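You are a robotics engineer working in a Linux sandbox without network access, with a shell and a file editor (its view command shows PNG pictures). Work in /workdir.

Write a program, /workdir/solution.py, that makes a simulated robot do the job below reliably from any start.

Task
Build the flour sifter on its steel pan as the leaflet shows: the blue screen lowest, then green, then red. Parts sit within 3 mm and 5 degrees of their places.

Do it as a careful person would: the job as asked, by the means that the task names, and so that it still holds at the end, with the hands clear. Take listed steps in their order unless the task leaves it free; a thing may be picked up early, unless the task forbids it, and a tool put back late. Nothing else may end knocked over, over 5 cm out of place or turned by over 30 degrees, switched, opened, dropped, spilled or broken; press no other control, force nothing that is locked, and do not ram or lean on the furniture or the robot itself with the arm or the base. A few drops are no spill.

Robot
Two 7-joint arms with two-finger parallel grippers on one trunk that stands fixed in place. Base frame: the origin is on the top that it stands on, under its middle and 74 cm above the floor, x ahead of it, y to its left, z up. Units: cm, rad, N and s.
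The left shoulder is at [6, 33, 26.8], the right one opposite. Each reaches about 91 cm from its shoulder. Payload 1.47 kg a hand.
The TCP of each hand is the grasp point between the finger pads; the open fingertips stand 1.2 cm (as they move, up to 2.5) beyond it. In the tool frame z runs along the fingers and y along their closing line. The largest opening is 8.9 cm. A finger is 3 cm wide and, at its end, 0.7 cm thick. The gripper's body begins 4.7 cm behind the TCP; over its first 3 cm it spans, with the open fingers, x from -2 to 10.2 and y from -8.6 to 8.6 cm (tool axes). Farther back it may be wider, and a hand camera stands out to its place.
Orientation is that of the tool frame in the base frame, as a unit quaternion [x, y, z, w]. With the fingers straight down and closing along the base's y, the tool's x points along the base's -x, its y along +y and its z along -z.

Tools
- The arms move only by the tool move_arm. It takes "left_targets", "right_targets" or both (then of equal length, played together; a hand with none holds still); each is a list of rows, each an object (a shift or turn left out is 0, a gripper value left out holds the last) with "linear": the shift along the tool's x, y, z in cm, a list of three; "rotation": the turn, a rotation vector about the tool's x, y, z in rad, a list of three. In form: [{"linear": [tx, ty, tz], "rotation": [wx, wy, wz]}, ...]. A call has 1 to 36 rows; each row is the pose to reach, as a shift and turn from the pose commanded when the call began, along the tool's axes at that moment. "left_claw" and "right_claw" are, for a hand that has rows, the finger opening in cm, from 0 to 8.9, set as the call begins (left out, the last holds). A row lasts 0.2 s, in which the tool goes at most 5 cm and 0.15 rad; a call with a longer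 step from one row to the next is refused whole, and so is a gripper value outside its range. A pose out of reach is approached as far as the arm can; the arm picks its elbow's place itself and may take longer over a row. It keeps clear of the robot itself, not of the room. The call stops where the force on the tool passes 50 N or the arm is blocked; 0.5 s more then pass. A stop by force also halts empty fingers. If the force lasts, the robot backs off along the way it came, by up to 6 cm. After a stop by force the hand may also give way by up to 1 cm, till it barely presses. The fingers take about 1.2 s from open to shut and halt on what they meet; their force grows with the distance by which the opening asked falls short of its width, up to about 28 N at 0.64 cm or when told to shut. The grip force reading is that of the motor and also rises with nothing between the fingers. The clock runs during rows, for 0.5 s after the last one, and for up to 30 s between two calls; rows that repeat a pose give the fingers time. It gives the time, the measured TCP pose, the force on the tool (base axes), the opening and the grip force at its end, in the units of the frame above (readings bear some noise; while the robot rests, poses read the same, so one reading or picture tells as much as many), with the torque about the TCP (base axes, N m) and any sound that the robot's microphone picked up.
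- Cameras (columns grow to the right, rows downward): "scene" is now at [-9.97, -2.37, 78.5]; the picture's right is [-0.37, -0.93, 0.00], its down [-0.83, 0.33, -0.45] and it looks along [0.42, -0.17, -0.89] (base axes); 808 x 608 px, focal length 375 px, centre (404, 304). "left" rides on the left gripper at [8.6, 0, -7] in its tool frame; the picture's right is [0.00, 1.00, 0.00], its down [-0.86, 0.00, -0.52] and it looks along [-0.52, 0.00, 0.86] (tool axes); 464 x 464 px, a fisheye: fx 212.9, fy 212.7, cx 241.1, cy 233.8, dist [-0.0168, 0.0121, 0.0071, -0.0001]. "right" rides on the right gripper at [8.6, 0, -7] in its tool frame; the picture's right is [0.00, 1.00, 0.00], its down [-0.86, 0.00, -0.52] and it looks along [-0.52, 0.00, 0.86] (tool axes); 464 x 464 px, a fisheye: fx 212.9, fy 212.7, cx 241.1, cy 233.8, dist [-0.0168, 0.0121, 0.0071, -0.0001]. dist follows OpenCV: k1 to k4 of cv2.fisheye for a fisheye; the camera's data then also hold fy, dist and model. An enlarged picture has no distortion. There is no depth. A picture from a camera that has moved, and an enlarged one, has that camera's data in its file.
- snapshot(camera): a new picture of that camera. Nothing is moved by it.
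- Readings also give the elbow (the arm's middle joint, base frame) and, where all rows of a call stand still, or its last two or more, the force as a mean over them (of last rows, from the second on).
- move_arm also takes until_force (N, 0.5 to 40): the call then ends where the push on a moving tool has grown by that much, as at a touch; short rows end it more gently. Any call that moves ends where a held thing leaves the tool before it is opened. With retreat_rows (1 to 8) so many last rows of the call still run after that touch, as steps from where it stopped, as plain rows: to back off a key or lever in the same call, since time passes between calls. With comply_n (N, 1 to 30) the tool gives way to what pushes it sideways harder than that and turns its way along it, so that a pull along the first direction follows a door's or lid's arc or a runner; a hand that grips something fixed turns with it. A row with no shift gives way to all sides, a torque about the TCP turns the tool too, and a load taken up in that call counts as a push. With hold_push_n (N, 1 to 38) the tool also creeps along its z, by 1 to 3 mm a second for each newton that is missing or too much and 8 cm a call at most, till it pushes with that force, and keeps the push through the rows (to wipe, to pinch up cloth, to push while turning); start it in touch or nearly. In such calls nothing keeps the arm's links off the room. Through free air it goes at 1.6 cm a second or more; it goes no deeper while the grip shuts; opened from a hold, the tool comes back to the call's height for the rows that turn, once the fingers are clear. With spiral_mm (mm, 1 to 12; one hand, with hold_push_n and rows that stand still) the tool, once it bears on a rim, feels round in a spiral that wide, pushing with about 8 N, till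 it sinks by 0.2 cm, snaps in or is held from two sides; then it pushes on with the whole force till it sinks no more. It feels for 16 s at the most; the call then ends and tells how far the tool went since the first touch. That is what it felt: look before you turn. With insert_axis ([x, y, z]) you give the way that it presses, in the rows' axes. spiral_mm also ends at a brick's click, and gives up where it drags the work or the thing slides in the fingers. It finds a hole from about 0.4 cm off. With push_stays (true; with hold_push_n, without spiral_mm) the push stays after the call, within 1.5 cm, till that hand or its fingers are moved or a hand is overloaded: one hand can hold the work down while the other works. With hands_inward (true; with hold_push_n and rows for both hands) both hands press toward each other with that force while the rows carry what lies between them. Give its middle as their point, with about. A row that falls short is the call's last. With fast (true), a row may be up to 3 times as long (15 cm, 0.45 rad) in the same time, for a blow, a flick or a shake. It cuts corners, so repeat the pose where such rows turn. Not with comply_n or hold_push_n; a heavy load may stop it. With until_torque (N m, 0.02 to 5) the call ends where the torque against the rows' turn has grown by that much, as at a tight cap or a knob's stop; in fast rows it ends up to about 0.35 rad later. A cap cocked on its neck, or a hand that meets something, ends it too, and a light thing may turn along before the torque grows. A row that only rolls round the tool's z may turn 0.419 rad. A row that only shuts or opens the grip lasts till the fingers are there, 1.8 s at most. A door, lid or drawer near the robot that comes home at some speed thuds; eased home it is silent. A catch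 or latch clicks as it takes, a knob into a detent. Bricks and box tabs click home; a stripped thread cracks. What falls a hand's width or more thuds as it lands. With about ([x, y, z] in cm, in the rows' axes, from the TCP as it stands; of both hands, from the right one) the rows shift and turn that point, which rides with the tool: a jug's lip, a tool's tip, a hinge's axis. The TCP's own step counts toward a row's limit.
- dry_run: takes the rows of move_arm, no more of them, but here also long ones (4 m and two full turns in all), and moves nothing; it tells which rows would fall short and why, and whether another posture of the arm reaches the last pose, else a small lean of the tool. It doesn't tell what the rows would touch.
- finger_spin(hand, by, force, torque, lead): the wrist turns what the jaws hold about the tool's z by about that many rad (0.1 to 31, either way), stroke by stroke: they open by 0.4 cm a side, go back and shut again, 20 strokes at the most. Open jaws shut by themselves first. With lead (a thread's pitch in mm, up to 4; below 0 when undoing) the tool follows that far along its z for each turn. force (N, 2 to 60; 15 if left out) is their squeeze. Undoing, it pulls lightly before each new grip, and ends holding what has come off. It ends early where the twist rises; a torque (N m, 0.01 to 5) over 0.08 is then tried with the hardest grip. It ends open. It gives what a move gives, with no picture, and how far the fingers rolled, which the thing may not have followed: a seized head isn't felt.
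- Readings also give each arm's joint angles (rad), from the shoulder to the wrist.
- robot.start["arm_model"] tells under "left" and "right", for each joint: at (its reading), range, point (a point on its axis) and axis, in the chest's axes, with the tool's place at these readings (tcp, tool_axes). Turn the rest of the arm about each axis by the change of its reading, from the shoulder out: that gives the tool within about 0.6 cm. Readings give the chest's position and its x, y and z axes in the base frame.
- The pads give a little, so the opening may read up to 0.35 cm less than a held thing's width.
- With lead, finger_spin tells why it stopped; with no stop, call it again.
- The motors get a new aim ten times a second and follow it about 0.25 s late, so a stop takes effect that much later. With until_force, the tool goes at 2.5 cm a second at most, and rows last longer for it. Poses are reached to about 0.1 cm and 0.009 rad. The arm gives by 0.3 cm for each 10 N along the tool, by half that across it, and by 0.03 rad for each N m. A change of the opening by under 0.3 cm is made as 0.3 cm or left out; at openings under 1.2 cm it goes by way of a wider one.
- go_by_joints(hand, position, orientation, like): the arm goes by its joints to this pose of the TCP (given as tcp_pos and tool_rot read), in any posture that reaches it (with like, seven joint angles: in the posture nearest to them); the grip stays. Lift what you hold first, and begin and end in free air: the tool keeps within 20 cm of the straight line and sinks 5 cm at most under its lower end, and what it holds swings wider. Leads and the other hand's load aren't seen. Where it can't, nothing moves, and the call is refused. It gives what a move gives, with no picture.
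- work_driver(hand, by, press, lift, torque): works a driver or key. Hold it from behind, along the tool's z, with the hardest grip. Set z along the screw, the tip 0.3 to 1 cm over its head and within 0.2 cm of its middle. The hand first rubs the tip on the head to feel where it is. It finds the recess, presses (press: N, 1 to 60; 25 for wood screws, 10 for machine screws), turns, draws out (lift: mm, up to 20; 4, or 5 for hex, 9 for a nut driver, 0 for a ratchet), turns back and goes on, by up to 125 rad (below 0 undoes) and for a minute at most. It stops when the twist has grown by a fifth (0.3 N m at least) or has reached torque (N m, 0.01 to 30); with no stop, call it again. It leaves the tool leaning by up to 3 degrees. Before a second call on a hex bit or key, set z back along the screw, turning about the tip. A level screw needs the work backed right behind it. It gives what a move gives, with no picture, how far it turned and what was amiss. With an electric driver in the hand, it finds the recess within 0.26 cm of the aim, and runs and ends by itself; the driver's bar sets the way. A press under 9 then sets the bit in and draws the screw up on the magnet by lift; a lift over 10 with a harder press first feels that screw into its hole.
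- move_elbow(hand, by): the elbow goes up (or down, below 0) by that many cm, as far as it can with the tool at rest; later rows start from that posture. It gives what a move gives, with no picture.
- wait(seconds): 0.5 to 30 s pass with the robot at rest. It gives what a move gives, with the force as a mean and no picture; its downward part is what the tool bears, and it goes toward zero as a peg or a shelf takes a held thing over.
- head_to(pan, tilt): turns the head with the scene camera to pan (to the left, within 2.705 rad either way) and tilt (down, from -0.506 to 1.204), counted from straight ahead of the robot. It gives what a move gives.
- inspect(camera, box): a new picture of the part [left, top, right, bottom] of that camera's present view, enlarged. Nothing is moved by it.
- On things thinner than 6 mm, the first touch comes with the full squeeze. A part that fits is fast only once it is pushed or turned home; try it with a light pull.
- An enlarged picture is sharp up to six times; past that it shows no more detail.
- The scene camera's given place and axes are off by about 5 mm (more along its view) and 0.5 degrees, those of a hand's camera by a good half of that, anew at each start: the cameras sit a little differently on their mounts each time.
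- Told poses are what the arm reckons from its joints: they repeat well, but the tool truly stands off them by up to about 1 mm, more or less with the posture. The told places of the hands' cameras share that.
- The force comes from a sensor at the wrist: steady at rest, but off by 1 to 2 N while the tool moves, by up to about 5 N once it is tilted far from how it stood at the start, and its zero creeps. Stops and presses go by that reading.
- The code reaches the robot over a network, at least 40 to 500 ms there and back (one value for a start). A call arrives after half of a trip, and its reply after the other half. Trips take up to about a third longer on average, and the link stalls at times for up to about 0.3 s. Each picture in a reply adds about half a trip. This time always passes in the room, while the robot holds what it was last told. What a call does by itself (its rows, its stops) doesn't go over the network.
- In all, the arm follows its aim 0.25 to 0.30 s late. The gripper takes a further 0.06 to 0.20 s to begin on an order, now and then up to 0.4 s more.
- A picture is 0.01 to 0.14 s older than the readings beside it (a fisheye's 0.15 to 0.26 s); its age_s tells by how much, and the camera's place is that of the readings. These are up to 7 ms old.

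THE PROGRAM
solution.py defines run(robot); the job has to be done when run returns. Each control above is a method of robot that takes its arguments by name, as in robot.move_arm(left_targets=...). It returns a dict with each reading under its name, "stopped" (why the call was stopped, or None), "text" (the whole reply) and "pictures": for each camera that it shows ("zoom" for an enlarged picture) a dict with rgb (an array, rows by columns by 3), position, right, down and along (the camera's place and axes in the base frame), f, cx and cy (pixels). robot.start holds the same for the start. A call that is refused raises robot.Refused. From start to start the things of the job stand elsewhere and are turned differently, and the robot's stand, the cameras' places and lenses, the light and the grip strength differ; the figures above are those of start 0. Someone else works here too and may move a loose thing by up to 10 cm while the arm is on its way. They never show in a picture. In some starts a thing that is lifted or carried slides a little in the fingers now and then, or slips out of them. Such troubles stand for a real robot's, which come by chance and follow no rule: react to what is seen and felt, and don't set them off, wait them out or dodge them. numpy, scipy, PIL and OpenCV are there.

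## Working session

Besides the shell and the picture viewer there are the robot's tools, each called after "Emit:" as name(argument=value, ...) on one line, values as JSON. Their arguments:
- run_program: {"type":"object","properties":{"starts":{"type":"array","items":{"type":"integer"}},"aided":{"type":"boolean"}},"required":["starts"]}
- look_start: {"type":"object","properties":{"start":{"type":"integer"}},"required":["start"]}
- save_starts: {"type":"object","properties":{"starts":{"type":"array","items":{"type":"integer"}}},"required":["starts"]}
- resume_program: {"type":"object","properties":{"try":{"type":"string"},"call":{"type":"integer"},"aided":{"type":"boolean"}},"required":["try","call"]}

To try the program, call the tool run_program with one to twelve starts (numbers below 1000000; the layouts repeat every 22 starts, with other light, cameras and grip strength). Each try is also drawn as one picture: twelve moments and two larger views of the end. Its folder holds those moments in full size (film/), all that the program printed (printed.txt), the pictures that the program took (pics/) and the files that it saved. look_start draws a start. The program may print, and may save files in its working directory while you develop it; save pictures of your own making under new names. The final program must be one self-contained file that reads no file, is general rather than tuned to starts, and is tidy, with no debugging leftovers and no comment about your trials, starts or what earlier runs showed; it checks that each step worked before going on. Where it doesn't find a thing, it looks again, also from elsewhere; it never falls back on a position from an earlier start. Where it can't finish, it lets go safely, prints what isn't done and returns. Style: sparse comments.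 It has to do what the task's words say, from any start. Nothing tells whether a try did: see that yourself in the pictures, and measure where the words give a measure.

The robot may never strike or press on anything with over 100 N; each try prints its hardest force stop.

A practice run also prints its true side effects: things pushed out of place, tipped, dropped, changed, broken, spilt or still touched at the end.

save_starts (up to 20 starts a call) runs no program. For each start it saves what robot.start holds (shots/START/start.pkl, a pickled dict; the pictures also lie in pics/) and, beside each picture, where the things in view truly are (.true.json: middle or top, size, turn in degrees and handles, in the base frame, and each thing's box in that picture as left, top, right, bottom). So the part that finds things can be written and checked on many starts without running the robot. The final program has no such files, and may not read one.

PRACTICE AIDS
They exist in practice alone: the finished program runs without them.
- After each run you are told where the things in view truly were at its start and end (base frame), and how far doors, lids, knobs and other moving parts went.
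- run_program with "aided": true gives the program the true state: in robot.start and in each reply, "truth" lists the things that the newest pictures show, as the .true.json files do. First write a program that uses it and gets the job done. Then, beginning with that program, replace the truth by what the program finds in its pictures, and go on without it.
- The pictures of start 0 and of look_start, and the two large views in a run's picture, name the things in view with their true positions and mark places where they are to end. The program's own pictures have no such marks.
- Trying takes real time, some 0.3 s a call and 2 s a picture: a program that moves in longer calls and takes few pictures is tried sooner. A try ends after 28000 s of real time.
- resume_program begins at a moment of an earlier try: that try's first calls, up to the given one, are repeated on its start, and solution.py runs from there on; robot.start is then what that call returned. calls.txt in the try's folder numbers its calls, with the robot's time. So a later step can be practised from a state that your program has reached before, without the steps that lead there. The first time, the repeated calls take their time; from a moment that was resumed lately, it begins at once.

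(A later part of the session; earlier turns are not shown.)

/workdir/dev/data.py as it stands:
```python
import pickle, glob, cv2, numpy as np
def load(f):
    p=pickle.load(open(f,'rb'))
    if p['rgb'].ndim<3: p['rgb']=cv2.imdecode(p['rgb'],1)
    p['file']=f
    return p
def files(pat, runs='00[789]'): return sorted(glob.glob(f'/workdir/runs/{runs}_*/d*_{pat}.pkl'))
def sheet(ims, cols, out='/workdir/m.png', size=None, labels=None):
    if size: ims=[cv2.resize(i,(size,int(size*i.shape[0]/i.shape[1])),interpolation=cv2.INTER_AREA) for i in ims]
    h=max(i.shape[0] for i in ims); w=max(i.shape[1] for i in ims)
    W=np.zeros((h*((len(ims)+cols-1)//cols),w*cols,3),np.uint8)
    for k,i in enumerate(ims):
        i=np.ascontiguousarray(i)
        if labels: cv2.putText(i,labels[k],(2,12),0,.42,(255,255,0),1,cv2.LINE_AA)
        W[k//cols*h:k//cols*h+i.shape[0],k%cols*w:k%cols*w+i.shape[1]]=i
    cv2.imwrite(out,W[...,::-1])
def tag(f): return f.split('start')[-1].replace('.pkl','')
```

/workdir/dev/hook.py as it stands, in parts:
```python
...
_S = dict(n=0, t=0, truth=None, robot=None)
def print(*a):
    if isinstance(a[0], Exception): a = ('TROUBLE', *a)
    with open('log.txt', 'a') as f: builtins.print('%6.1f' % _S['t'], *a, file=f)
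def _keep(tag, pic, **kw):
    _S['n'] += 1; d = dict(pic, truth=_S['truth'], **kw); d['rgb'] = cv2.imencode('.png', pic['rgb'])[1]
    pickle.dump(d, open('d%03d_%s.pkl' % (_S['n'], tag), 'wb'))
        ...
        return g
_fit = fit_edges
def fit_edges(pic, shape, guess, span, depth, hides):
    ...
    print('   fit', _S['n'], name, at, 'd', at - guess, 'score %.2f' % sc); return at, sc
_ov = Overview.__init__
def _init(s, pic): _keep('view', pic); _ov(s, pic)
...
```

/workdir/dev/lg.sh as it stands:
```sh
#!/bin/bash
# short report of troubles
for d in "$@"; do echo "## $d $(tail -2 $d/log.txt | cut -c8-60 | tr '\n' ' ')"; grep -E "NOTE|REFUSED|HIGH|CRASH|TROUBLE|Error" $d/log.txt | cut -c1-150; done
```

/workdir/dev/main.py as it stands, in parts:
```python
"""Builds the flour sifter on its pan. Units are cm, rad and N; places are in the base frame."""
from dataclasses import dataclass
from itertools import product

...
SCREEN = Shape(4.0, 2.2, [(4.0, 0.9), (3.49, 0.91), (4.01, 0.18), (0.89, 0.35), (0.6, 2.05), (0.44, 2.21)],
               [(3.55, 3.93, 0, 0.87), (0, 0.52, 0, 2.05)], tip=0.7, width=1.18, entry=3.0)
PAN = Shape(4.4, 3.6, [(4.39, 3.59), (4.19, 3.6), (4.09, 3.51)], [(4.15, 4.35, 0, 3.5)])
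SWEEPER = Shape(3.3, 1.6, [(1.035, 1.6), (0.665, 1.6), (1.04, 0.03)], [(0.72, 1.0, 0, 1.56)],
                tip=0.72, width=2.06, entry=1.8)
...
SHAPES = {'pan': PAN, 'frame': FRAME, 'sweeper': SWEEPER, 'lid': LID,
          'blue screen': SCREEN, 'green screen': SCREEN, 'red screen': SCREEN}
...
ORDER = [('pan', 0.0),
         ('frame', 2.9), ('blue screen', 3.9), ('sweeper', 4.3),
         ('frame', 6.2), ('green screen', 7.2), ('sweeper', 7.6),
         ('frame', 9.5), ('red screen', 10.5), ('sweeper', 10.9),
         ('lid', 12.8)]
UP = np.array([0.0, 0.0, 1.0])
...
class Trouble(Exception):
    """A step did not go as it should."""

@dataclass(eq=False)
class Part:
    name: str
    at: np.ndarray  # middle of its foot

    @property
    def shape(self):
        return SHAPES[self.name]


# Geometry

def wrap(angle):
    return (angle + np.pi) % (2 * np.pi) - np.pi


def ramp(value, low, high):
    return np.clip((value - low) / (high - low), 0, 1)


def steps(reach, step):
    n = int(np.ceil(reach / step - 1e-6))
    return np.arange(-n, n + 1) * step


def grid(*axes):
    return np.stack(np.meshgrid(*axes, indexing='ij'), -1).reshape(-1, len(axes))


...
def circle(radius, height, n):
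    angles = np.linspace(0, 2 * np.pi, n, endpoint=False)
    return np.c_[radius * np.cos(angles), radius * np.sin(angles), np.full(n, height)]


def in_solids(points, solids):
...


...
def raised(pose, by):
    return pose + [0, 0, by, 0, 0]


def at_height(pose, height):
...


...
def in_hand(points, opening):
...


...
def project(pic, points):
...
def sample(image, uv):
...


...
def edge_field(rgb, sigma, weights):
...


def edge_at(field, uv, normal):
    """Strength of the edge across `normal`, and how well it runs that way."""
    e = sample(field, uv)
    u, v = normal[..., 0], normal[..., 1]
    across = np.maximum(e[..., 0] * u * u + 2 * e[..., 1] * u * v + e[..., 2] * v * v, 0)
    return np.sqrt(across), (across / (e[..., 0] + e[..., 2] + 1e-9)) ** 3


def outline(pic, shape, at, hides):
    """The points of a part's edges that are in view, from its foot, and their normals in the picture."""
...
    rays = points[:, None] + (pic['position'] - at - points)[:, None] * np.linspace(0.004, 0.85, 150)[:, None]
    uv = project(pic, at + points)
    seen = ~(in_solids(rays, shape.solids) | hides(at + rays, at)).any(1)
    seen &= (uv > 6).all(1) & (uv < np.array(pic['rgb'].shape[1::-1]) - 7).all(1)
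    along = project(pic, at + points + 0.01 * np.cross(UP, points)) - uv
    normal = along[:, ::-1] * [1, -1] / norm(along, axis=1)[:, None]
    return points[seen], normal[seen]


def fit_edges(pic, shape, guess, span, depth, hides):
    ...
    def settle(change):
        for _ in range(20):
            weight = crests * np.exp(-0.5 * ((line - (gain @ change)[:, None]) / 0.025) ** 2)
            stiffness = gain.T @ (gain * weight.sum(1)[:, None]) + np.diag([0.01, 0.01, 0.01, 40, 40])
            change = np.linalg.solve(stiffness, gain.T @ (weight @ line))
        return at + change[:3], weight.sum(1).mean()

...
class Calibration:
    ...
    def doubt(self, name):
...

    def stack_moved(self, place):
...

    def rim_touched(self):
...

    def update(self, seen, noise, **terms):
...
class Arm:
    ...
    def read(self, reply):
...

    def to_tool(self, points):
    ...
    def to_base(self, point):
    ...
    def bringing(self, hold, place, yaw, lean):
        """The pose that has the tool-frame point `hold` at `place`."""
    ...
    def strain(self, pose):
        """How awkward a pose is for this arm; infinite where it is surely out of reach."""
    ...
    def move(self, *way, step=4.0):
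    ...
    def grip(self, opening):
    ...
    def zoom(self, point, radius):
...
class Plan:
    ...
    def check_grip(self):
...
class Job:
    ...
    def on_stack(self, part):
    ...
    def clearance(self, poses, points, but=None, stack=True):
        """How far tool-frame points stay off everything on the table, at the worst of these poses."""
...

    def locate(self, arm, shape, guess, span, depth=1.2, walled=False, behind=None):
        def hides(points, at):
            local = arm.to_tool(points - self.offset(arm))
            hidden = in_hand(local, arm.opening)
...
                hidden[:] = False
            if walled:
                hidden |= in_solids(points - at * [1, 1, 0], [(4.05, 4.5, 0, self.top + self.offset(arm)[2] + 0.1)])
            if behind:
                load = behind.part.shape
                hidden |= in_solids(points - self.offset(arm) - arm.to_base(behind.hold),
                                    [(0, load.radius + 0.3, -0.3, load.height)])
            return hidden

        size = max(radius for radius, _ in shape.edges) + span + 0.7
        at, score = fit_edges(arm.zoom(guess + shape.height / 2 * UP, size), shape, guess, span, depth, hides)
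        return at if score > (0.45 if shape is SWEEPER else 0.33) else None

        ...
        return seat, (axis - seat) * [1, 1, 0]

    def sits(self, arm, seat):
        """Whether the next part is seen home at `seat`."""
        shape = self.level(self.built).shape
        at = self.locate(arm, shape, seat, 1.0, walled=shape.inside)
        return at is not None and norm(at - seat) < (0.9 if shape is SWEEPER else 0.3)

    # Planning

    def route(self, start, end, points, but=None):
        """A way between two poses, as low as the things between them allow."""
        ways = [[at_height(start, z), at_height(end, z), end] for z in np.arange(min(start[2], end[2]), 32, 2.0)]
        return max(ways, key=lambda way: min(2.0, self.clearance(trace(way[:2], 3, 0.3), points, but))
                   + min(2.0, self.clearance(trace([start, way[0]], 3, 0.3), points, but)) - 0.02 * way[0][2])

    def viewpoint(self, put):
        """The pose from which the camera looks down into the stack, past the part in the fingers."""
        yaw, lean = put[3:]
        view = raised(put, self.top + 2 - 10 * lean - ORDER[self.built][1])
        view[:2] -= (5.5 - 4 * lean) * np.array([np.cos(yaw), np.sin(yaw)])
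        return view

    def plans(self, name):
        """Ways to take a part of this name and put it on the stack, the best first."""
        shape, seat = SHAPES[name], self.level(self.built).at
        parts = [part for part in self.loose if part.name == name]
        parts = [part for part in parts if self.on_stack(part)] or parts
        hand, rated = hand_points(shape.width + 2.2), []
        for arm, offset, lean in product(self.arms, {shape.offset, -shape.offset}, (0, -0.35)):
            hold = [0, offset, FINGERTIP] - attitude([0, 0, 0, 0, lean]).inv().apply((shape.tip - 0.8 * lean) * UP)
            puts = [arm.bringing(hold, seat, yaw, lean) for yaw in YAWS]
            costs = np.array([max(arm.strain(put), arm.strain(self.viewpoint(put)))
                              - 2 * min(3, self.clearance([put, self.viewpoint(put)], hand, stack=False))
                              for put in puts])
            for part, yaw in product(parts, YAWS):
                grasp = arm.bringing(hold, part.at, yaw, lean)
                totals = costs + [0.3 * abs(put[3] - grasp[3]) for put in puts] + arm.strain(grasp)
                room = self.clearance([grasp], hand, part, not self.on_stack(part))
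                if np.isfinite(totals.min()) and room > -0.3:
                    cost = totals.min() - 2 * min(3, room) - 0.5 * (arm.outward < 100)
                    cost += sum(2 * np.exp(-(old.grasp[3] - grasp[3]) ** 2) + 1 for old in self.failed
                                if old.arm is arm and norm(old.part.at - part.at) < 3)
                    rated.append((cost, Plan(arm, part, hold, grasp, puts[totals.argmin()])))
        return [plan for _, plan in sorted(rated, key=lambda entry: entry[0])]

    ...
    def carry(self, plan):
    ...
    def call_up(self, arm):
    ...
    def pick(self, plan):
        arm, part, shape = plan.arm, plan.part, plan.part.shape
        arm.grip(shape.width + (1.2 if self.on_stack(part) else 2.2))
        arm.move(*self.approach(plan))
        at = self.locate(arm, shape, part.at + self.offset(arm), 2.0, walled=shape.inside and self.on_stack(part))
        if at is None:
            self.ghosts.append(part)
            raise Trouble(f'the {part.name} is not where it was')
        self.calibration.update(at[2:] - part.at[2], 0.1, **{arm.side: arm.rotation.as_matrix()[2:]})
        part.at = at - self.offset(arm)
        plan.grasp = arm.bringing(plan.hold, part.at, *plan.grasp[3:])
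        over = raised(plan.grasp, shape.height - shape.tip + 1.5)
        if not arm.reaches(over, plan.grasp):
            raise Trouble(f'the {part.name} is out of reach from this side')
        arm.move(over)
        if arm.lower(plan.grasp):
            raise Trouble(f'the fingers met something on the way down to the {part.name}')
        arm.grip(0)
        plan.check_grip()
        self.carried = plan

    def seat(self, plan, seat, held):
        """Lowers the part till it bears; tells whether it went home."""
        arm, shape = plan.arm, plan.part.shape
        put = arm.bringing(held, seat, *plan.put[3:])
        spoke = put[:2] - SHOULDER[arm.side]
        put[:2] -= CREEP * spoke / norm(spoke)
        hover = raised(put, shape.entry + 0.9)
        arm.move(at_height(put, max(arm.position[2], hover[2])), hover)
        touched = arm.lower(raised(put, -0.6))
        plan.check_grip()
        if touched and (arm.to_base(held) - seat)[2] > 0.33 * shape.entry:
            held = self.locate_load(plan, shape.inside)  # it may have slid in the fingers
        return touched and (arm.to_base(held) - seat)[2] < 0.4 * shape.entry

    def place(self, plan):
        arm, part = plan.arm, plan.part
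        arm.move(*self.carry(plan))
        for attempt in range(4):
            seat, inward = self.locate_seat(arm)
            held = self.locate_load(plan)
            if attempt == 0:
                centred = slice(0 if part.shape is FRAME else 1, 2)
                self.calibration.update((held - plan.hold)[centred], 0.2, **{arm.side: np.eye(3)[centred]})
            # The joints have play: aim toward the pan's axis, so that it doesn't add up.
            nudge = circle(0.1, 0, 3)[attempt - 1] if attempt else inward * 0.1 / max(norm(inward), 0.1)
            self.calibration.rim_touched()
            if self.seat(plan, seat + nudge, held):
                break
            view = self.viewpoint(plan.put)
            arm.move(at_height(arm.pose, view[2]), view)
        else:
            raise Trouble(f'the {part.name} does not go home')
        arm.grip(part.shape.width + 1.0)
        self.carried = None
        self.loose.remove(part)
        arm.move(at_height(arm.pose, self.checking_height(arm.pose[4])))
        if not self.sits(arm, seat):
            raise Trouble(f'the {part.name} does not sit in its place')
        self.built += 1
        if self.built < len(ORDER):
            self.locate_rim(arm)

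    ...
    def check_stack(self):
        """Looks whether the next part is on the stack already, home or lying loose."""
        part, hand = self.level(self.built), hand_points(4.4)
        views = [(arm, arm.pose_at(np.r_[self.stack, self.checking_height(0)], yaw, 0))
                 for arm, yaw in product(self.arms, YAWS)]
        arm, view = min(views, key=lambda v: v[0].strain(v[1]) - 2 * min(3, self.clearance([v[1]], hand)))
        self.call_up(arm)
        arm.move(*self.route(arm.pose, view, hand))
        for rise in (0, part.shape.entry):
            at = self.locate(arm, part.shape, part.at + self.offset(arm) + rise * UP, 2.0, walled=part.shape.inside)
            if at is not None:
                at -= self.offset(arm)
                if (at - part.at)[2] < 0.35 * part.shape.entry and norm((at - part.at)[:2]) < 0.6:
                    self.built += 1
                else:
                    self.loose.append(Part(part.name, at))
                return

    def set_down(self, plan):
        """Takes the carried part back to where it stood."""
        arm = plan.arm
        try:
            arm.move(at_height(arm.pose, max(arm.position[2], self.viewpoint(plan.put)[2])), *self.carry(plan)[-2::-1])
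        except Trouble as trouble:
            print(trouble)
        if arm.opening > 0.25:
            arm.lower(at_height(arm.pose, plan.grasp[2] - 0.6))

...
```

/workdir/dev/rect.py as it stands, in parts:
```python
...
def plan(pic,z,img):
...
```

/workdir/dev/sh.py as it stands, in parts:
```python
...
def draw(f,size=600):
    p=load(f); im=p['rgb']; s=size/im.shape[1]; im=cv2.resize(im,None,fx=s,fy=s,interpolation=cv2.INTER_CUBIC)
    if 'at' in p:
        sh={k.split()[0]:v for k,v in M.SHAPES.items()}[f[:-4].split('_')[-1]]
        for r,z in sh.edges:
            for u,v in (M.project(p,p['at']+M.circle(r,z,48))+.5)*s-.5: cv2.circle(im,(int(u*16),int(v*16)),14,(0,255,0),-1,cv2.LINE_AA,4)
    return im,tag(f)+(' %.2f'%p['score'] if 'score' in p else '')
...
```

```bash
cd /workdir && dev/lg.sh runs/015*; ls runs/015_start66 | grep -v pkl; cd dev; cat > fault.py <<'E'

# ---------------- injected faults ----------------
_SETS = _SETS_
_F = {}
_place, _seat, _add = Job.place, Job.seat, Job.add_part
def _fault(s, kind):
    if _F.get(s.built) == kind: print('   INJECT', kind); del _F[s.built]; return True
def _drop(plan):
    plan.arm.grip(plan.part.shape.width + 1.2); plan.arm.grip(0); raise Trouble('dropped')
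def place(s, plan):
    if _fault(s, 'lift'): plan.arm.move(raised(plan.grasp, 6)); _drop(plan)
    if _fault(s, 'high'): plan.arm.move(*s.carry(plan)[:2]); _drop(plan)
    if _fault(s, 'view'): plan.arm.move(*s.carry(plan)); _drop(plan)
    return _place(s, plan)
def seat(s, plan, at, held):
    if _fault(s, 'hover'):
        put = plan.arm.bringing(held, at, *plan.put[3:]); plan.arm.move(at_height(put, plan.arm.position[2]), raised(put, plan.part.shape.entry + .5)); _drop(plan)
    if _fault(s, 'perch'): _seat(s, plan, at + [.3, .4, 0], held); return True
    if _fault(s, 'off'): return _seat(s, plan, at + [-.3, .3, 0], held)
    return _seat(s, plan, at, held)
def add_part(s):
    if _fault(s, 'stack'): s.calibration.state[:4] += [-3, 5, -3, 5]
    return _add(s)
Job.place, Job.seat, Job.add_part = place, seat, add_part
_run2 = run
def run(robot):
    k = int(robot.start['pictures']['scene']['rgb'].sum()) % len(_SETS); _F.update(_SETS[k]); print('FAULTS', _SETS[k]); _run2(robot)
E
cat > mk.sh <<'E'
#!/bin/bash
cd /workdir/dev; (cat main.py hook.py; [ -n "$1" ] && sed "s/_SETS_/$1/" fault.py) > ../solution.py; true
E
chmod +x mk.sh; ./mk.sh "[{1:'stack',2:'lift',3:'hover',4:'perch',5:'hover',6:'off',7:'hover',8:'off',9:'lift',10:'perch'}]"; sed -i 's/TROUBLE/TROUBLE|INJECT/' lg.sh
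```

```text
## runs/015_start110 The sifter is built. cpu 7.2 
## runs/015_start53 The sifter is built. cpu 8.5 
 293.9 TROUBLE the stack is not seen where it was
## runs/015_start66 The sifter is built. cpu 8.6 
  88.2 TROUBLE the sweeper is not between the fingers
## runs/015_start88 The sifter is built. cpu 7.2 
calls.txt
err.txt
film
film.png
log.txt
pics
printed.txt
solution.py
```

Emit:
run_program(starts=[68,69], aided=true)

```text
start 68: the program ran to its end; ended at 942 s after 516 calls; force stops 0; side effects: none; picture: runs/016_start68/film.png
truly, at the start (base frame, cm): sifter pan middle [26.6, -2.1, 1.8], turned 50.0 degrees; sieve frame middle [15.4, 19.2, 2.0], turned -176.0 degrees; fine screen middle [37.2, -36.9, 1.1], turned 127.0 degrees; sweeper middle [12.7, 6.6, 0.8], turned -179.0 degrees; sieve frame middle [10.9, -8.8, 2.0], turned -5.0 degrees; medium screen middle [40.4, 2.1, 1.1], turned -137.0 degrees; sweeper middle [6.0, -20.7, 0.8], turned -167.0 degrees; sieve frame middle [34.1, 16.5, 2.0], turned -124.0 degrees; coarse screen middle [23.4, -35.5, 1.1], turned -49.0 degrees; sweeper middle [21.8, -20.8, 0.8], turned -15.0 degrees; sifter lid middle [35.7, -16.6, 1.5], turned -78.0 degrees; flour sifter leaflet middle [58.4, -8.0, 13.3], turned -90.0 degrees; spindle middle [36.5, 32.8, 8.1], turned -90.0 degrees
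truly, at the end (base frame, cm): sifter pan middle [26.8, -1.9, 1.8], turned 55.0 degrees; sieve frame middle [26.9, -1.7, 11.5], turned -136.0 degrees; sieve frame middle [26.8, -1.8, 8.2], turned 7.0 degrees; sieve frame middle [26.8, -1.8, 4.9], turned -125.0 degrees; sifter lid middle [26.9, -1.6, 14.6], turned -62.0 degrees

start 69: the program ran to its end; ended at 1025 s after 516 calls; force stops 0; side effects: none; picture: runs/016_start69/film.png
truly, at the start (base frame, cm): sifter pan middle [45.2, -18.5, 1.8], turned 12.0 degrees; sieve frame middle [25.8, 14.3, 2.0], turned 84.0 degrees; fine screen middle [19.2, 2.5, 1.1], turned 116.0 degrees; sweeper middle [36.3, 23.3, 0.8], turned 60.0 degrees; sieve frame middle [32.7, 2.4, 2.0], turned 161.0 degrees; medium screen middle [59.1, 27.9, 1.1], turned 100.0 degrees; sweeper middle [33.3, -11.2, 0.8], turned -7.0 degrees; sieve frame middle [24.8, 32.0, 2.0], turned -63.0 degrees; coarse screen middle [21.2, -16.5, 1.1], turned 61.0 degrees; sweeper middle [42.4, 14.1, 0.8], turned -105.0 degrees; sifter lid middle [46.9, 2.0, 1.5], turned 163.0 degrees; flour sifter leaflet middle [63.7, 0.3, 13.3], turned -90.0 degrees; light switch rocker middle [73.4, -50.0, 45.3], turned to 7.0 degrees (shut -7.0, open 7.0); spindle middle [41.5, 42.8, 8.1], turned -90.0 degrees; spindle holder middle [41.5, 42.8, 1.5], turned -90.0 degrees
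truly, at the end (base frame, cm): sifter pan middle [45.2, -18.5, 1.8], turned 12.0 degrees; sieve frame middle [45.2, -18.4, 4.9], turned 36.0 degrees; fine screen middle [45.2, -18.5, 5.0], turned 114.0 degrees; sweeper middle [36.3, 23.3, 0.8], turned 60.0 degrees; sieve frame middle [45.4, -18.4, 8.7], turned 125.0 degrees; medium screen middle [59.1, 27.9, 1.1], turned 100.0 degrees; sweeper middle [45.9, -18.6, 5.1], turned -8.0 degrees; sieve frame middle [25.4, 32.2, 2.0], turned -66.0 degrees; coarse screen middle [21.2, -16.5, 1.1], turned 61.0 degrees; sweeper middle [42.4, 14.1, 0.8], turned -105.0 degrees; sifter lid middle [46.9, 2.0, 1.5], turned 163.0 degrees
truly, parts that move: light switch rocker turns from -7 (shut) to 7 (open) degrees: 7 at the start, 7 to 7 on the way, 7 at the end
```

```bash
cd /workdir && dev/lg.sh runs/016*
```

```text
## runs/016_start68 The sifter is built. cpu 33.9 
  16.4    INJECT stack
  39.1 TROUBLE the stack is not seen where it was
 119.4    INJECT lift
 123.8 TROUBLE dropped
 188.2    INJECT hover
 195.1 TROUBLE dropped
 282.6    INJECT perch
 287.1    seat False [-0.01 -0.06  0.72] HIGH
 290.3 TROUBLE the frame does not sit in its place
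 375.0 TROUBLE the stack is not seen where it was
 380.1 TROUBLE right arm: fell short
 467.5    INJECT hover
 473.1 TROUBLE dropped
 572.9    INJECT off
 577.7    seat False [0.01 0.06 1.73] HIGH
 622.5    INJECT hover
 628.0 TROUBLE dropped
 703.3    INJECT off
 708.0    seat False [ 0.01 -0.04  2.92] HIGH
 738.3    INJECT lift
 742.9 TROUBLE dropped
 784.5 TROUBLE the stack is not seen where it was
 859.7    INJECT perch
 867.8 TROUBLE the lid does not sit in its place
## runs/016_start69 Not done: frame, green screen, sweeper, frame, red sc cpu 43.8 
  19.7    INJECT stack
  43.0 TROUBLE the stack is not seen where it was
 113.4    INJECT lift
 117.9 TROUBLE dropped
 196.6    INJECT hover
 203.0 TROUBLE dropped
 288.8    INJECT perch
 293.4    seat False [0.04 0.08 0.71] HIGH
 296.9 TROUBLE the frame does not sit in its place
 382.8 TROUBLE the stack is not seen where it was
 488.9 TROUBLE the stack is not seen where it was
 588.0 TROUBLE the stack is not seen where it was
 698.6 TROUBLE the stack is not seen where it was
 793.2 TROUBLE the stack is not seen where it was
 800.8 TROUBLE right arm: fell short
 902.0 TROUBLE the stack is not seen where it was
1003.1 TROUBLE the stack is not seen where it was
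```

```bash
cd /workdir && f(){ awk -v a=$2 -v b=$3 '$1>=a && $1<=b' runs/$1/log.txt | grep -vE "leaflets|view" | cut -c1-135; echo; }; f 016_start69 288 383; f 016_start68 282 385;  f 016_start68 775 785; f 016_start68 859 999; f 015_start53 285 294
```

```text
 288.8    fit 32 pan [ 45.14 -18.36   2.68] d [-0.04 -0.01 -0.07] score 0.61
 288.8    drift [-0.08 -0.  ] true [-0.1  0. ]
 288.8    fit 33 frame [ 39.9  -19.84   8.4 ] d [0.06 0.01 0.01] score 0.62
 288.8    held [ 0.06  0.   -0.01] o 0.53
 288.8    INJECT perch
 293.4    fit 34 frame [ 45.56 -17.92   6.37] d [ 0.05 -0.04  0.09] score 0.66
 293.4    held [ 0.04  0.04 -0.09] o 0.53
 293.4    seat False [0.04 0.08 0.71] HIGH
 296.9    fit 35 frame [ 45.28 -18.24   5.89] d [0.13 0.12 0.31] score 0.25
 296.9 TROUBLE the frame does not sit in its place
 359.5    fit 45 frame [ 44.48 -18.33   5.15] d [-0.67  0.03 -0.48] score 0.23
 359.5    fit 46 frame [ 44.7  -18.52   5.3 ] d [-0.44 -0.16 -1.03] score 0.21
 364.0 == 4 frame right grasp [26.67 28.02  4.5   0.26  0.  ] put [ 46.21 -22.44  10.7    0.26   0.  ] clear 4.9
 370.8    fit 47 frame [24.8  32.16 -0.55] d [-0.8   0.06  0.02] score 0.73
 382.8    fit 48 pan [ 45.61 -18.52   2.97] d [ 0.46 -0.16  0.23] score 0.15
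 382.8 TROUBLE the stack is not seen where it was

 282.6    fit 32 pan [26.17 -2.37  2.61] d [-0.01 -0.01 -0.04] score 0.69
 282.6    drift [-0.06 -0.05] true [ 0.  -0.1]
 282.6    fit 33 frame [23.25 -7.14  8.31] d [-0.1  -0.01 -0.03] score 0.67
 282.6    held [-0.06 -0.08  0.03] o 0.53
 282.6    INJECT perch
 287.1    fit 34 frame [26.5  -1.96  6.29] d [-0.09  0.01  0.03] score 0.62
 287.1    held [-0.03 -0.09 -0.03] o 0.53
 287.1    seat False [-0.01 -0.06  0.72] HIGH
 290.3    fit 35 frame [26.02 -2.24  5.32] d [-0.14  0.13 -0.19] score 0.31
 290.3 TROUBLE the frame does not sit in its place
 353.7    fit 45 frame [25.89 -2.97  4.65] d [-0.28 -0.61 -0.89] score 0.26
 353.7    fit 46 frame [26.35 -2.23  5.87] d [ 0.18  0.14 -0.38] score 0.27
 358.4 == 4 frame right grasp [19.78 17.93  4.5   1.31  0.  ] put [30.02 -4.26 10.7   1.05  0.  ] clear 7.9
 364.6    fit 47 frame [15.14 18.85 -0.61] d [-0.43  0.09  0.05] score 0.73
 375.0    fit 48 pan [26.22 -2.89  2.7 ] d [ 0.05 -0.54  0.06] score 0.21
 375.0 TROUBLE the stack is not seen where it was
 380.1 TROUBLE right arm: fell short

 784.5    fit 102 pan [26.63 -1.87 10.02] d [ 0.02 -0.04 -0.05] score 0.32
 784.5 TROUBLE the stack is not seen where it was

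 859.7    fit 111 pan [26.3  -1.95  9.25] d [0.01 0.06 0.01] score 0.77
 859.7    drift [0.13 0.23] true [-0.1  0. ]
 859.7    fit 112 lid [22.37 -5.91 14.82] d [ 0.08  0.06 -0.02] score 0.71
 859.7    held [0.1  0.02 0.02] o 2.2
 859.7    INJECT perch
 864.4    fit 113 lid [26.56 -1.63 12.42] d [ 0.09  0.07 -0.  ] score 0.43
 864.4    held [0.11 0.02 0.  ] o 2.2
 864.4    seat True [-0.   -0.01  0.25] 
 867.8    fit 114 lid [26.66 -1.52 12.42] d [0.36 0.43 0.27] score 0.42
 867.8 TROUBLE the lid does not sit in its place
 932.2    fit 124 lid [26.59 -1.75 12.28] d [0.28 0.32 0.14] score 0.42
 942.2 The sifter is built.
 942.2 cpu 33.9

 293.9    fit 45 pan [35.41 -3.78 10.29] d [ 0.01 -0.04 -0.01] score 0.28
 293.9 TROUBLE the stack is not seen where it was
```

```bash
cd /workdir && python dev/sh.py 015_start53:45 016_start68:102,35,114 016_start69:45,48; python - <<'E'
import sys; sys.path.insert(0,'/workdir/dev')
from data import *
for f in ['015_start53/d045','016_start68/d102','016_start68/d111','016_start68/d035','016_start68/d114','016_start69/d045']:
    p=load(glob.glob('/workdir/runs/'+f+'*')[0]); print(p['rgb'].shape,round(p['f']),round(p['cx']),round(p['cy']),np.linalg.norm(p['position']-p['at']).round(1),[(t['name'][-5:],t['centre'],t['tilt']) for t in p['truth'] or [] if t.get('tilt')])
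E
cat runs/01[56]*/log.txt | grep -E "fit [0-9]+ pan" | awk '{print $NF}' | sort -n | head -30 | tr '\n' ' '
```

```text
(464, 464, 3) 108 232 232 16.1 []
(464, 464, 3) 108 232 232 16.6 []
(464, 464, 3) 377 241 415 17.4 [('r lid', [22.7, -5.9, 16.9], 1)]
(464, 464, 3) 663 408 272 22.1 [('frame', [26.7, -2.0, 8.5], 7)]
(464, 464, 3) 664 243 266 19.9 [('r lid', [26.9, -1.6, 14.6], 4)]
(464, 464, 3) 545 234 288 21.7 [('frame', [45.3, -18.4, 8.5], 9)]
0.03 0.08 0.11 0.12 0.12 0.13 0.15 0.18 0.21 0.23 0.28 0.32 0.44 0.60 0.60 0.61 0.61 0.62 0.63 0.64 0.64 0.65 0.66 0.66 0.66 0.66 0.67 0.67 0.68 0.68 
```

View /workdir/m.png

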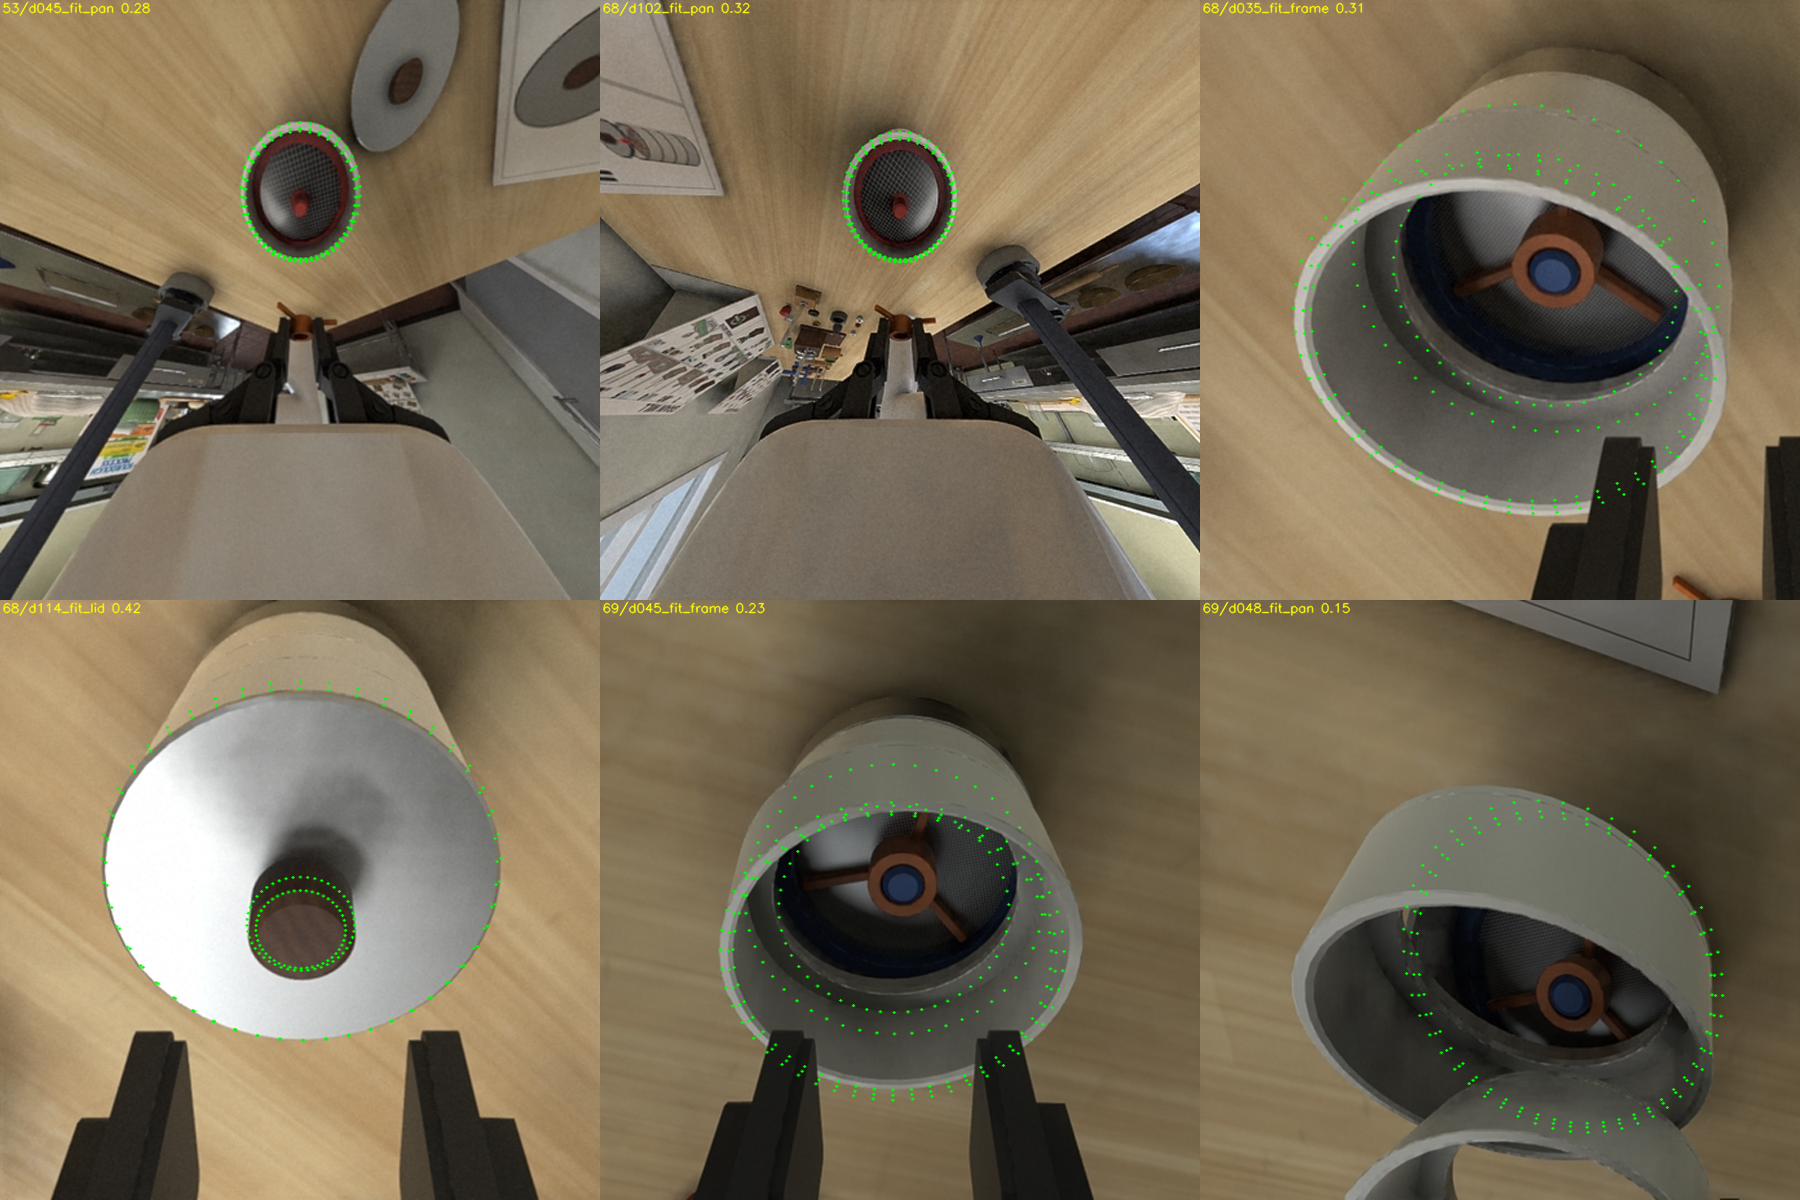

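```bash
cd /workdir/dev && cp main.py main_v2.py && cat > ed.py <<'E'
s=open('/workdir/dev/main.py').read()
def rep(a,b,n=1):
    global s
    assert s.count(a)==n,(a,s.count(a)); s=s.replace(a,b)
def between(a,b,new):
    global s
    i=s.index(a); j=s.index(b,i); s=s[:i]+new+s[j:]
def save(): open('/workdir/dev/main.py','w').write(s)
E
python - <<'E'
from ed import *
rep("from dataclasses import dataclass\n","from dataclasses import dataclass, field, replace\n")
between("@dataclass(eq=False)\nclass Part:","# Geometry",'''@dataclass(eq=False)
class Part:
    name: str
    at: np.ndarray  # middle of its foot
    axis: np.ndarray = field(default_factory=UP.copy)

    @property
    def shape(self):
        return SHAPES[self.name]

    def shifted(self, by):
        return replace(self, at=self.at + by)

    def sits_at(self, seat):
        misfit = norm(self.at - seat) + self.shape.radius * norm(self.axis[:2])
        return misfit < (1.0 if self.shape is SWEEPER else 0.4)


''')
rep("def edge_at(field, uv, normal):","def edge_at(edges, uv, normal):")
rep("    e = sample(field, uv)\n","    e = sample(edges, uv)\n")
between("def outline(","    uv = project(pic, at + points)\n    motions",'''def outline(pic, part, hides):
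    """The points of a part's edges that are in view, from its foot, and their normals in the picture."""
    shape, at, tilt = part.shape, part.at, Rotation.from_rotvec(np.cross(UP, part.axis)).as_matrix()
    points = np.vstack([circle(r, z, 96 if r > 2 or shape is SWEEPER else 32) for r, z in shape.edges]) @ tilt.T
    rays = points[:, None] + (pic['position'] - at - points)[:, None] * np.linspace(0.004, 0.85, 150)[:, None]
    uv = project(pic, at + points)
    seen = ~(in_solids(rays @ tilt, shape.solids) | hides(at + rays)).any(1)
    seen &= (uv > 6).all(1) & (uv < np.array(pic['rgb'].shape[1::-1]) - 7).all(1)
    along = project(pic, at + points + 0.01 * np.cross(part.axis, points)) - uv
    normal = along[:, ::-1] * [1, -1] / norm(along, axis=1)[:, None]
    return points[seen], normal[seen]


def fit_edges(pic, guess, span, depth, hides):
    """Fits a part within `span` across and `depth` along the sight; also gives the share of its edges found."""
    sight = guess.at - pic['position']
    scale = pic['f'] / norm(sight)
    basis = np.array([[1, 0, 0], [0, 1, 0], sight / sight[2]])
    weights = np.float32([0.35 if guess.shape is SCREEN else 1, 1.3, 1.3])

    points, normal = outline(pic, guess, hides)
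    if len(points) < 40:
        return guess, 0.0
    edges = edge_field(pic['rgb'], max(1.5, 0.05 * scale), weights)
    places = guess.at + grid(steps(span, 0.1), steps(span, 0.1), steps(max(depth - 0.3, 0), 0.3)) @ basis
    votes = []
    for some in np.array_split(places, len(places) // 1000 + 1):
        strength, aligned = edge_at(edges, project(pic, some[:, None] + points[::3]), normal[::3])
        votes.extend((strength / np.hypot(strength, 0.05) * aligned).mean(1))
    at = places[np.argmax(votes)]

    points, normal = outline(pic, replace(guess, at=at), hides)
    if len(points) < 40:
        return guess, 0.0
''')
rep("        return at + change[:3], weight.sum(1).mean()","        return Part(guess.name, at + change[:3], guess.axis + [change[4], -change[3], 0]), weight.sum(1).mean()")
between("    def locate(self, arm","    # Planning",'''    def locate(self, arm, guess, span, depth=1.2, tilt=0.0, behind=None):
        shape, offset = guess.shape, self.offset(arm)
        wall = [(4.05, 4.5, 0, self.top + 0.1)]

        def hides(points):
            points = points - offset
            hidden = in_hand(arm.to_tool(points), arm.opening)
            if shape is SWEEPER and arm.opening < shape.width + 0.2:
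                hidden[:] = False
            if shape.inside and self.on_stack(guess):
                hidden |= in_solids(points - np.r_[self.stack, 0], wall)
            if behind:
                load = behind.part.shape
                hidden |= in_solids(points - arm.to_base(behind.hold), [(0, load.radius + 0.3, -0.3, load.height)])
            return hidden

        pic = arm.zoom(guess.at + shape.height / 2 * UP, max(radius for radius, _ in shape.edges) + span + 0.7)
        axes = guess.axis + grid(steps(tilt, 0.07), steps(tilt, 0.07), [0])
        found, score = max((fit_edges(pic, replace(guess, axis=axis), span, depth, hides) for axis in axes),
                           key=lambda fit: fit[1] - 0.3 * norm(fit[0].axis - guess.axis))
        return found if score > (0.45 if shape is SWEEPER else 0.33) else None

    def locate_load(self, plan):
        """Where the carried part is seen, in the tool frame."""
        arm, name = plan.arm, plan.part.name
        plan.check_grip()
        found = self.locate(arm, Part(name, arm.to_base(plan.hold) + self.offset(arm)), 1.0)
        if not found:
            raise Trouble(f'the {name} is not seen upright in the fingers')
        return arm.to_tool(found.at)

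    def locate_rim(self, arm):
        """The middle of the stack's rim; the pan's and the frames' look alike."""
        foot = (self.top - PAN.height) * UP
        guess = Part('pan', foot + np.r_[self.stack, 0] + self.offset(arm))
        found = self.locate(arm, guess, 1.8, 0.18, behind=self.carried)
        if not found:
            raise Trouble('the stack is not seen where it was')
        if norm(found.at - guess.at) > 0.6 + 3 * self.calibration.doubt(arm.side):
            self.calibration.stack_moved(found.at)
        self.calibration.update(found.at - foot, 0.04, rim=np.eye(3, 2), **{arm.side: arm.rotation.as_matrix()})
        return found.at + PAN.height * UP

    def locate_seat(self, arm):
        """Where the next part's foot is to go, and the way from there to the pan's axis."""
        (below, below_foot), (name, foot) = ORDER[self.built - 1:self.built + 1]
        seat = self.locate_rim(arm) + (foot - self.top) * UP
        axis = seat + np.r_[self.calibration['pan'] - self.stack, 0]
        if name == 'sweeper':
            step = (foot - below_foot) * UP
            screen = self.locate(arm, Part(below, seat - step), 0.4, 0.18, behind=self.carried)
            if not screen:
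                raise Trouble(f'the {below} is not seen in the stack')
            seat = screen.at + step
        return seat, (axis - seat) * [1, 1, 0]

''')
rep("(5.5 - 4 * lean)","(5.5 + 6 * lean)")
rep("""                grasp = arm.bringing(hold, part.at, yaw, lean)
""","""                tilt, askew = Rotation.from_euler('Z', -yaw).apply(part.axis)[:2]
                grasp = arm.bringing(hold, part.at, yaw, lean - tilt)
""")
rep("cost = totals.min() - 2 * min(3, room) - 0.5 * (arm.outward < 100)","cost = totals.min() + 30 * abs(askew) - 2 * min(3, room) - 0.5 * (arm.outward < 100)")
between("        at = self.locate(arm, shape, part.at + self.offset(arm), 2.0, walled","        plan.grasp = arm.bringing",'''        doubted = any(norm(part.at - other.at) < 2.5 for other in self.ghosts)
        found = self.locate(arm, part.shifted(self.offset(arm)), 2.0, tilt=0.21 * doubted)
        if not found:
            self.ghosts.append(part)
            raise Trouble(f'the {part.name} is not where it was')
        self.calibration.update((found.at - part.at)[2:], 0.1, **{arm.side: arm.rotation.as_matrix()[2:]})
        part.at = found.at - self.offset(arm)
''')
rep("held = self.locate_load(plan, shape.inside)  #","held = self.locate_load(plan)  #")
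rep("""        if touched and (arm.to_base(held) - seat)[2] > 0.33 * shape.entry:""","""        if touched and (arm.to_base(held) - seat)[2] > 0.25 * shape.entry:""")
rep("[2] < 0.4 * shape.entry","[2] < 0.3 * shape.entry")
rep("""        if not self.sits(arm, seat):
""","""        found = self.locate(arm, Part(part.name, seat), 1.0)
        if not found or not found.sits_at(seat):
""")
between("        arm, view = min(views","    def set_down",'''        arm, view = min(views, key=lambda view: view[0].strain(view[1]) + 10 * self.calibration.doubt(view[0].side)
                        - 2 * min(3, self.clearance([view[1]], hand)))
        self.call_up(arm)
        arm.move(*self.route(arm.pose, view, hand))
        seated, rise = part.shifted(self.offset(arm)), part.shape.entry / 2
        found = self.locate(arm, seated, 1.0)
        if found and found.sits_at(seated.at):
            self.built += 1
            self.calibration.rim_touched()
        elif found := self.locate(arm, seated.shifted(rise * UP), 1.5, rise + 0.6, tilt=0.21):
            self.loose.append(found.shifted(-self.offset(arm)))

''')
save()
h=open('hook.py').read()
i=h.index("_fit = fit_edges"); j=h.index("_ov = Overview")
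h=h[:i]+'''_fit, _loc, _L = fit_edges, Job.locate, []
def fit_edges(pic, guess, span, depth, hides):
    r = _fit(pic, guess, span, depth, hides); _L.append((r[1], pic, r[0])); return r
def _locate(s, arm, guess, span, *a, **k):
    _L.clear(); r = _loc(s, arm, guess, span, *a, **k); sc, pic, f = max(_L, key=lambda e: e[0] + (e[2] is r)); name = guess.name.split()[0]
    _keep('fit_' + name, pic, guess=guess.at, at=f.at, axis=f.axis, score=sc, span=span)
    print('   fit', _S['n'], name, f.at, 'd', f.at - guess.at, 'tilt', np.degrees(f.axis[:2]).round(1), 'f', round(pic['f']), 'score %.2f' % sc); return r
Job.locate = _locate
'''+h[j:]
open('hook.py','w').write(h)
t=open('sh.py').read().replace("p['at']+M.circle(r,z,48)","p['at']+M.Rotation.from_rotvec(np.cross(M.UP,p.get('axis',M.UP))).apply(M.circle(r,z,48))"); open('sh.py','w').write(t)
E
./mk.sh "[{1:'perch',2:'perch',3:'perch',4:'perch',6:'hover',10:'perch'}]"; python -c "import main"
```

```text
(no output)
```

Emit:
run_program(starts=[68,53], aided=true)

```text
start 68: the program ran to its end; ended at 953 s after 485 calls; force stops 0; side effects: none; picture: runs/017_start68/film.png
truly, at the start (base frame, cm): sifter pan middle [26.6, -2.1, 1.8], turned 50.0 degrees; sieve frame middle [15.4, 19.2, 2.0], turned -176.0 degrees; fine screen middle [37.2, -36.9, 1.1], turned 127.0 degrees; sweeper middle [12.7, 6.6, 0.8], turned -179.0 degrees; sieve frame middle [10.9, -8.8, 2.0], turned -5.0 degrees; medium screen middle [40.4, 2.1, 1.1], turned -137.0 degrees; sweeper middle [6.0, -20.7, 0.8], turned -167.0 degrees; sieve frame middle [34.1, 16.5, 2.0], turned -124.0 degrees; coarse screen middle [23.4, -35.5, 1.1], turned -49.0 degrees; sweeper middle [21.8, -20.8, 0.8], turned -15.0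 degrees; sifter lid middle [35.7, -16.6, 1.5], turned -78.0 degrees; flour sifter leaflet middle [58.4, -8.0, 13.3], turned -90.0 degrees; spindle middle [36.5, 32.8, 8.1], turned -90.0 degrees
truly, at the end (base frame, cm): sifter pan middle [26.8, -5.6, 1.8], turned 59.0 degrees; sieve frame middle [15.4, 19.2, 2.0], turned -176.0 degrees; fine screen middle [26.8, -5.6, 6.1], turned 136.0 degrees; sweeper middle [12.7, 6.6, 0.8], turned -179.0 degrees; sieve frame middle [26.8, -5.6, 4.9], turned -95.0 degrees; medium screen middle [40.4, 2.1, 1.1], turned -137.0 degrees; sweeper middle [6.0, -20.7, 0.8], turned -167.0 degrees; sieve frame middle [34.3, 16.4, 2.0], turned -125.0 degrees; coarse screen middle [23.4, -35.5, 1.1], turned -49.0 degrees; sweeper middle [21.8, -20.8, 0.8], turned -15.0 degrees; sifter lid middle [35.7, -16.6, 1.5], turned -78.0 degrees

start 53: the program ran to its end; ended at 964 s after 490 calls; force stops 0; side effects: none; picture: runs/017_start53/film.png
truly, at the start (base frame, cm): sifter pan middle [35.2, -4.0, 1.8], turned -88.0 degrees; sieve frame middle [21.3, 0.8, 2.0], turned -154.0 degrees; fine screen middle [47.4, -26.3, 1.1], turned -180.0 degrees; sweeper middle [46.0, 26.1, 0.8], turned -96.0 degrees; sieve frame middle [20.7, -11.5, 2.0], turned 85.0 degrees; medium screen middle [35.1, 13.9, 1.1], turned -98.0 degrees; sweeper middle [32.5, -14.5, 0.8], turned -58.0 degrees; sieve frame middle [23.2, 26.5, 2.0], turned 97.0 degrees; coarse screen middle [27.7, -35.8, 1.1], turned -70.0 degrees; sweeper middle [47.2, 11.0, 0.8], turned -140.0 degrees; sifter lid middle [46.6, -5.9, 1.5], turned 177.0 degrees; flour sifter leaflet middle [63.4, -3.0, 13.3], turned -90.0 degrees; light switch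 rocker middle [73.4, -55.0, 45.3], turned to 7.0 degrees (shut -7.0, open 7.0); spindle middle [41.5, 37.8, 8.1], turned -90.0 degrees; spindle holder middle [41.5, 37.8, 1.5], turned -90.0 degrees
truly, at the end (base frame, cm): sifter pan middle [48.1, -4.3, 1.8], turned -127.0 degrees; sieve frame middle [48.1, -4.3, 4.9], turned 61.0 degrees; fine screen middle [48.1, -4.3, 6.1], turned -117.0 degrees; sweeper middle [46.0, 26.1, 0.8], turned -96.0 degrees; sieve frame middle [20.7, -11.5, 2.0], turned 85.0 degrees; medium screen middle [35.1, 13.9, 1.1], turned -98.0 degrees; sweeper middle [32.5, -14.5, 0.8], turned -58.0 degrees; sieve frame middle [23.1, 26.6, 2.0], turned 98.0 degrees; coarse screen middle [27.7, -35.8, 1.1], turned -70.0 degrees; sweeper middle [47.2, 11.0, 0.8], turned -140.0 degrees; sifter lid middle [49.6, -12.9, 1.5], turned 147.0 degrees
truly, parts that move: light switch rocker turns from -7 (shut) to 7 (open) degrees: 7 at the start, 7 to 7 on the way, 7 at the end
```

```bash
cd /workdir && dev/lg.sh runs/017*
```

```text
## runs/017_start53 Not done: blue screen, sweeper, frame, green screen,  cpu 103.5 
  43.0    INJECT perch
  47.1    seat False [0.02 0.01 0.71] HIGH
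  50.6 TROUBLE the frame does not sit in its place
 139.4 TROUBLE the stack is not seen where it was
 244.9 TROUBLE the stack is not seen where it was
 354.3 TROUBLE the stack is not seen where it was
 479.5    INJECT perch
 483.7    seat False [-0.02  0.07  2.95] HIGH
 487.0 TROUBLE the blue screen does not sit in its place
 548.9 TROUBLE no blue screen is found within reach
 615.5 TROUBLE no blue screen is found within reach
 681.5 TROUBLE no blue screen is found within reach
 747.1 TROUBLE no blue screen is found within reach
 813.4 TROUBLE no blue screen is found within reach
 881.8 TROUBLE no blue screen is found within reach
 949.4 TROUBLE no blue screen is found within reach
## runs/017_start68 Not done: blue screen, sweeper, frame, green screen,  cpu 95.2 
  40.1    INJECT perch
  44.5    seat False [0.04 0.   0.7 ] HIGH
  47.7 TROUBLE the frame does not sit in its place
 135.9 TROUBLE the stack is not seen where it was
 234.6 TROUBLE the frame is not where it was
 330.2    seat False [0.05 0.02 0.95] HIGH
 336.7    seat False [ 0.06 -0.02  1.04] HIGH
 343.4    seat False [0.02 0.02 1.13] HIGH
 349.8    seat False [ 0.   -0.01  1.2 ] HIGH
 352.1 TROUBLE the frame does not go home
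 481.6 TROUBLE the fingers met something on the way down to the blue screen
 512.9    INJECT perch
 517.2    seat False [-0.01  0.03  2.94] HIGH
 520.4 TROUBLE the blue screen does not sit in its place
 583.3 TROUBLE no blue screen is found within reach
 655.3 TROUBLE no blue screen is found within reach
 723.0 TROUBLE no blue screen is found within reach
 794.6 TROUBLE no blue screen is found within reach
 864.7 TROUBLE no blue screen is found within reach
 936.8 TROUBLE no blue screen is found within reach
```

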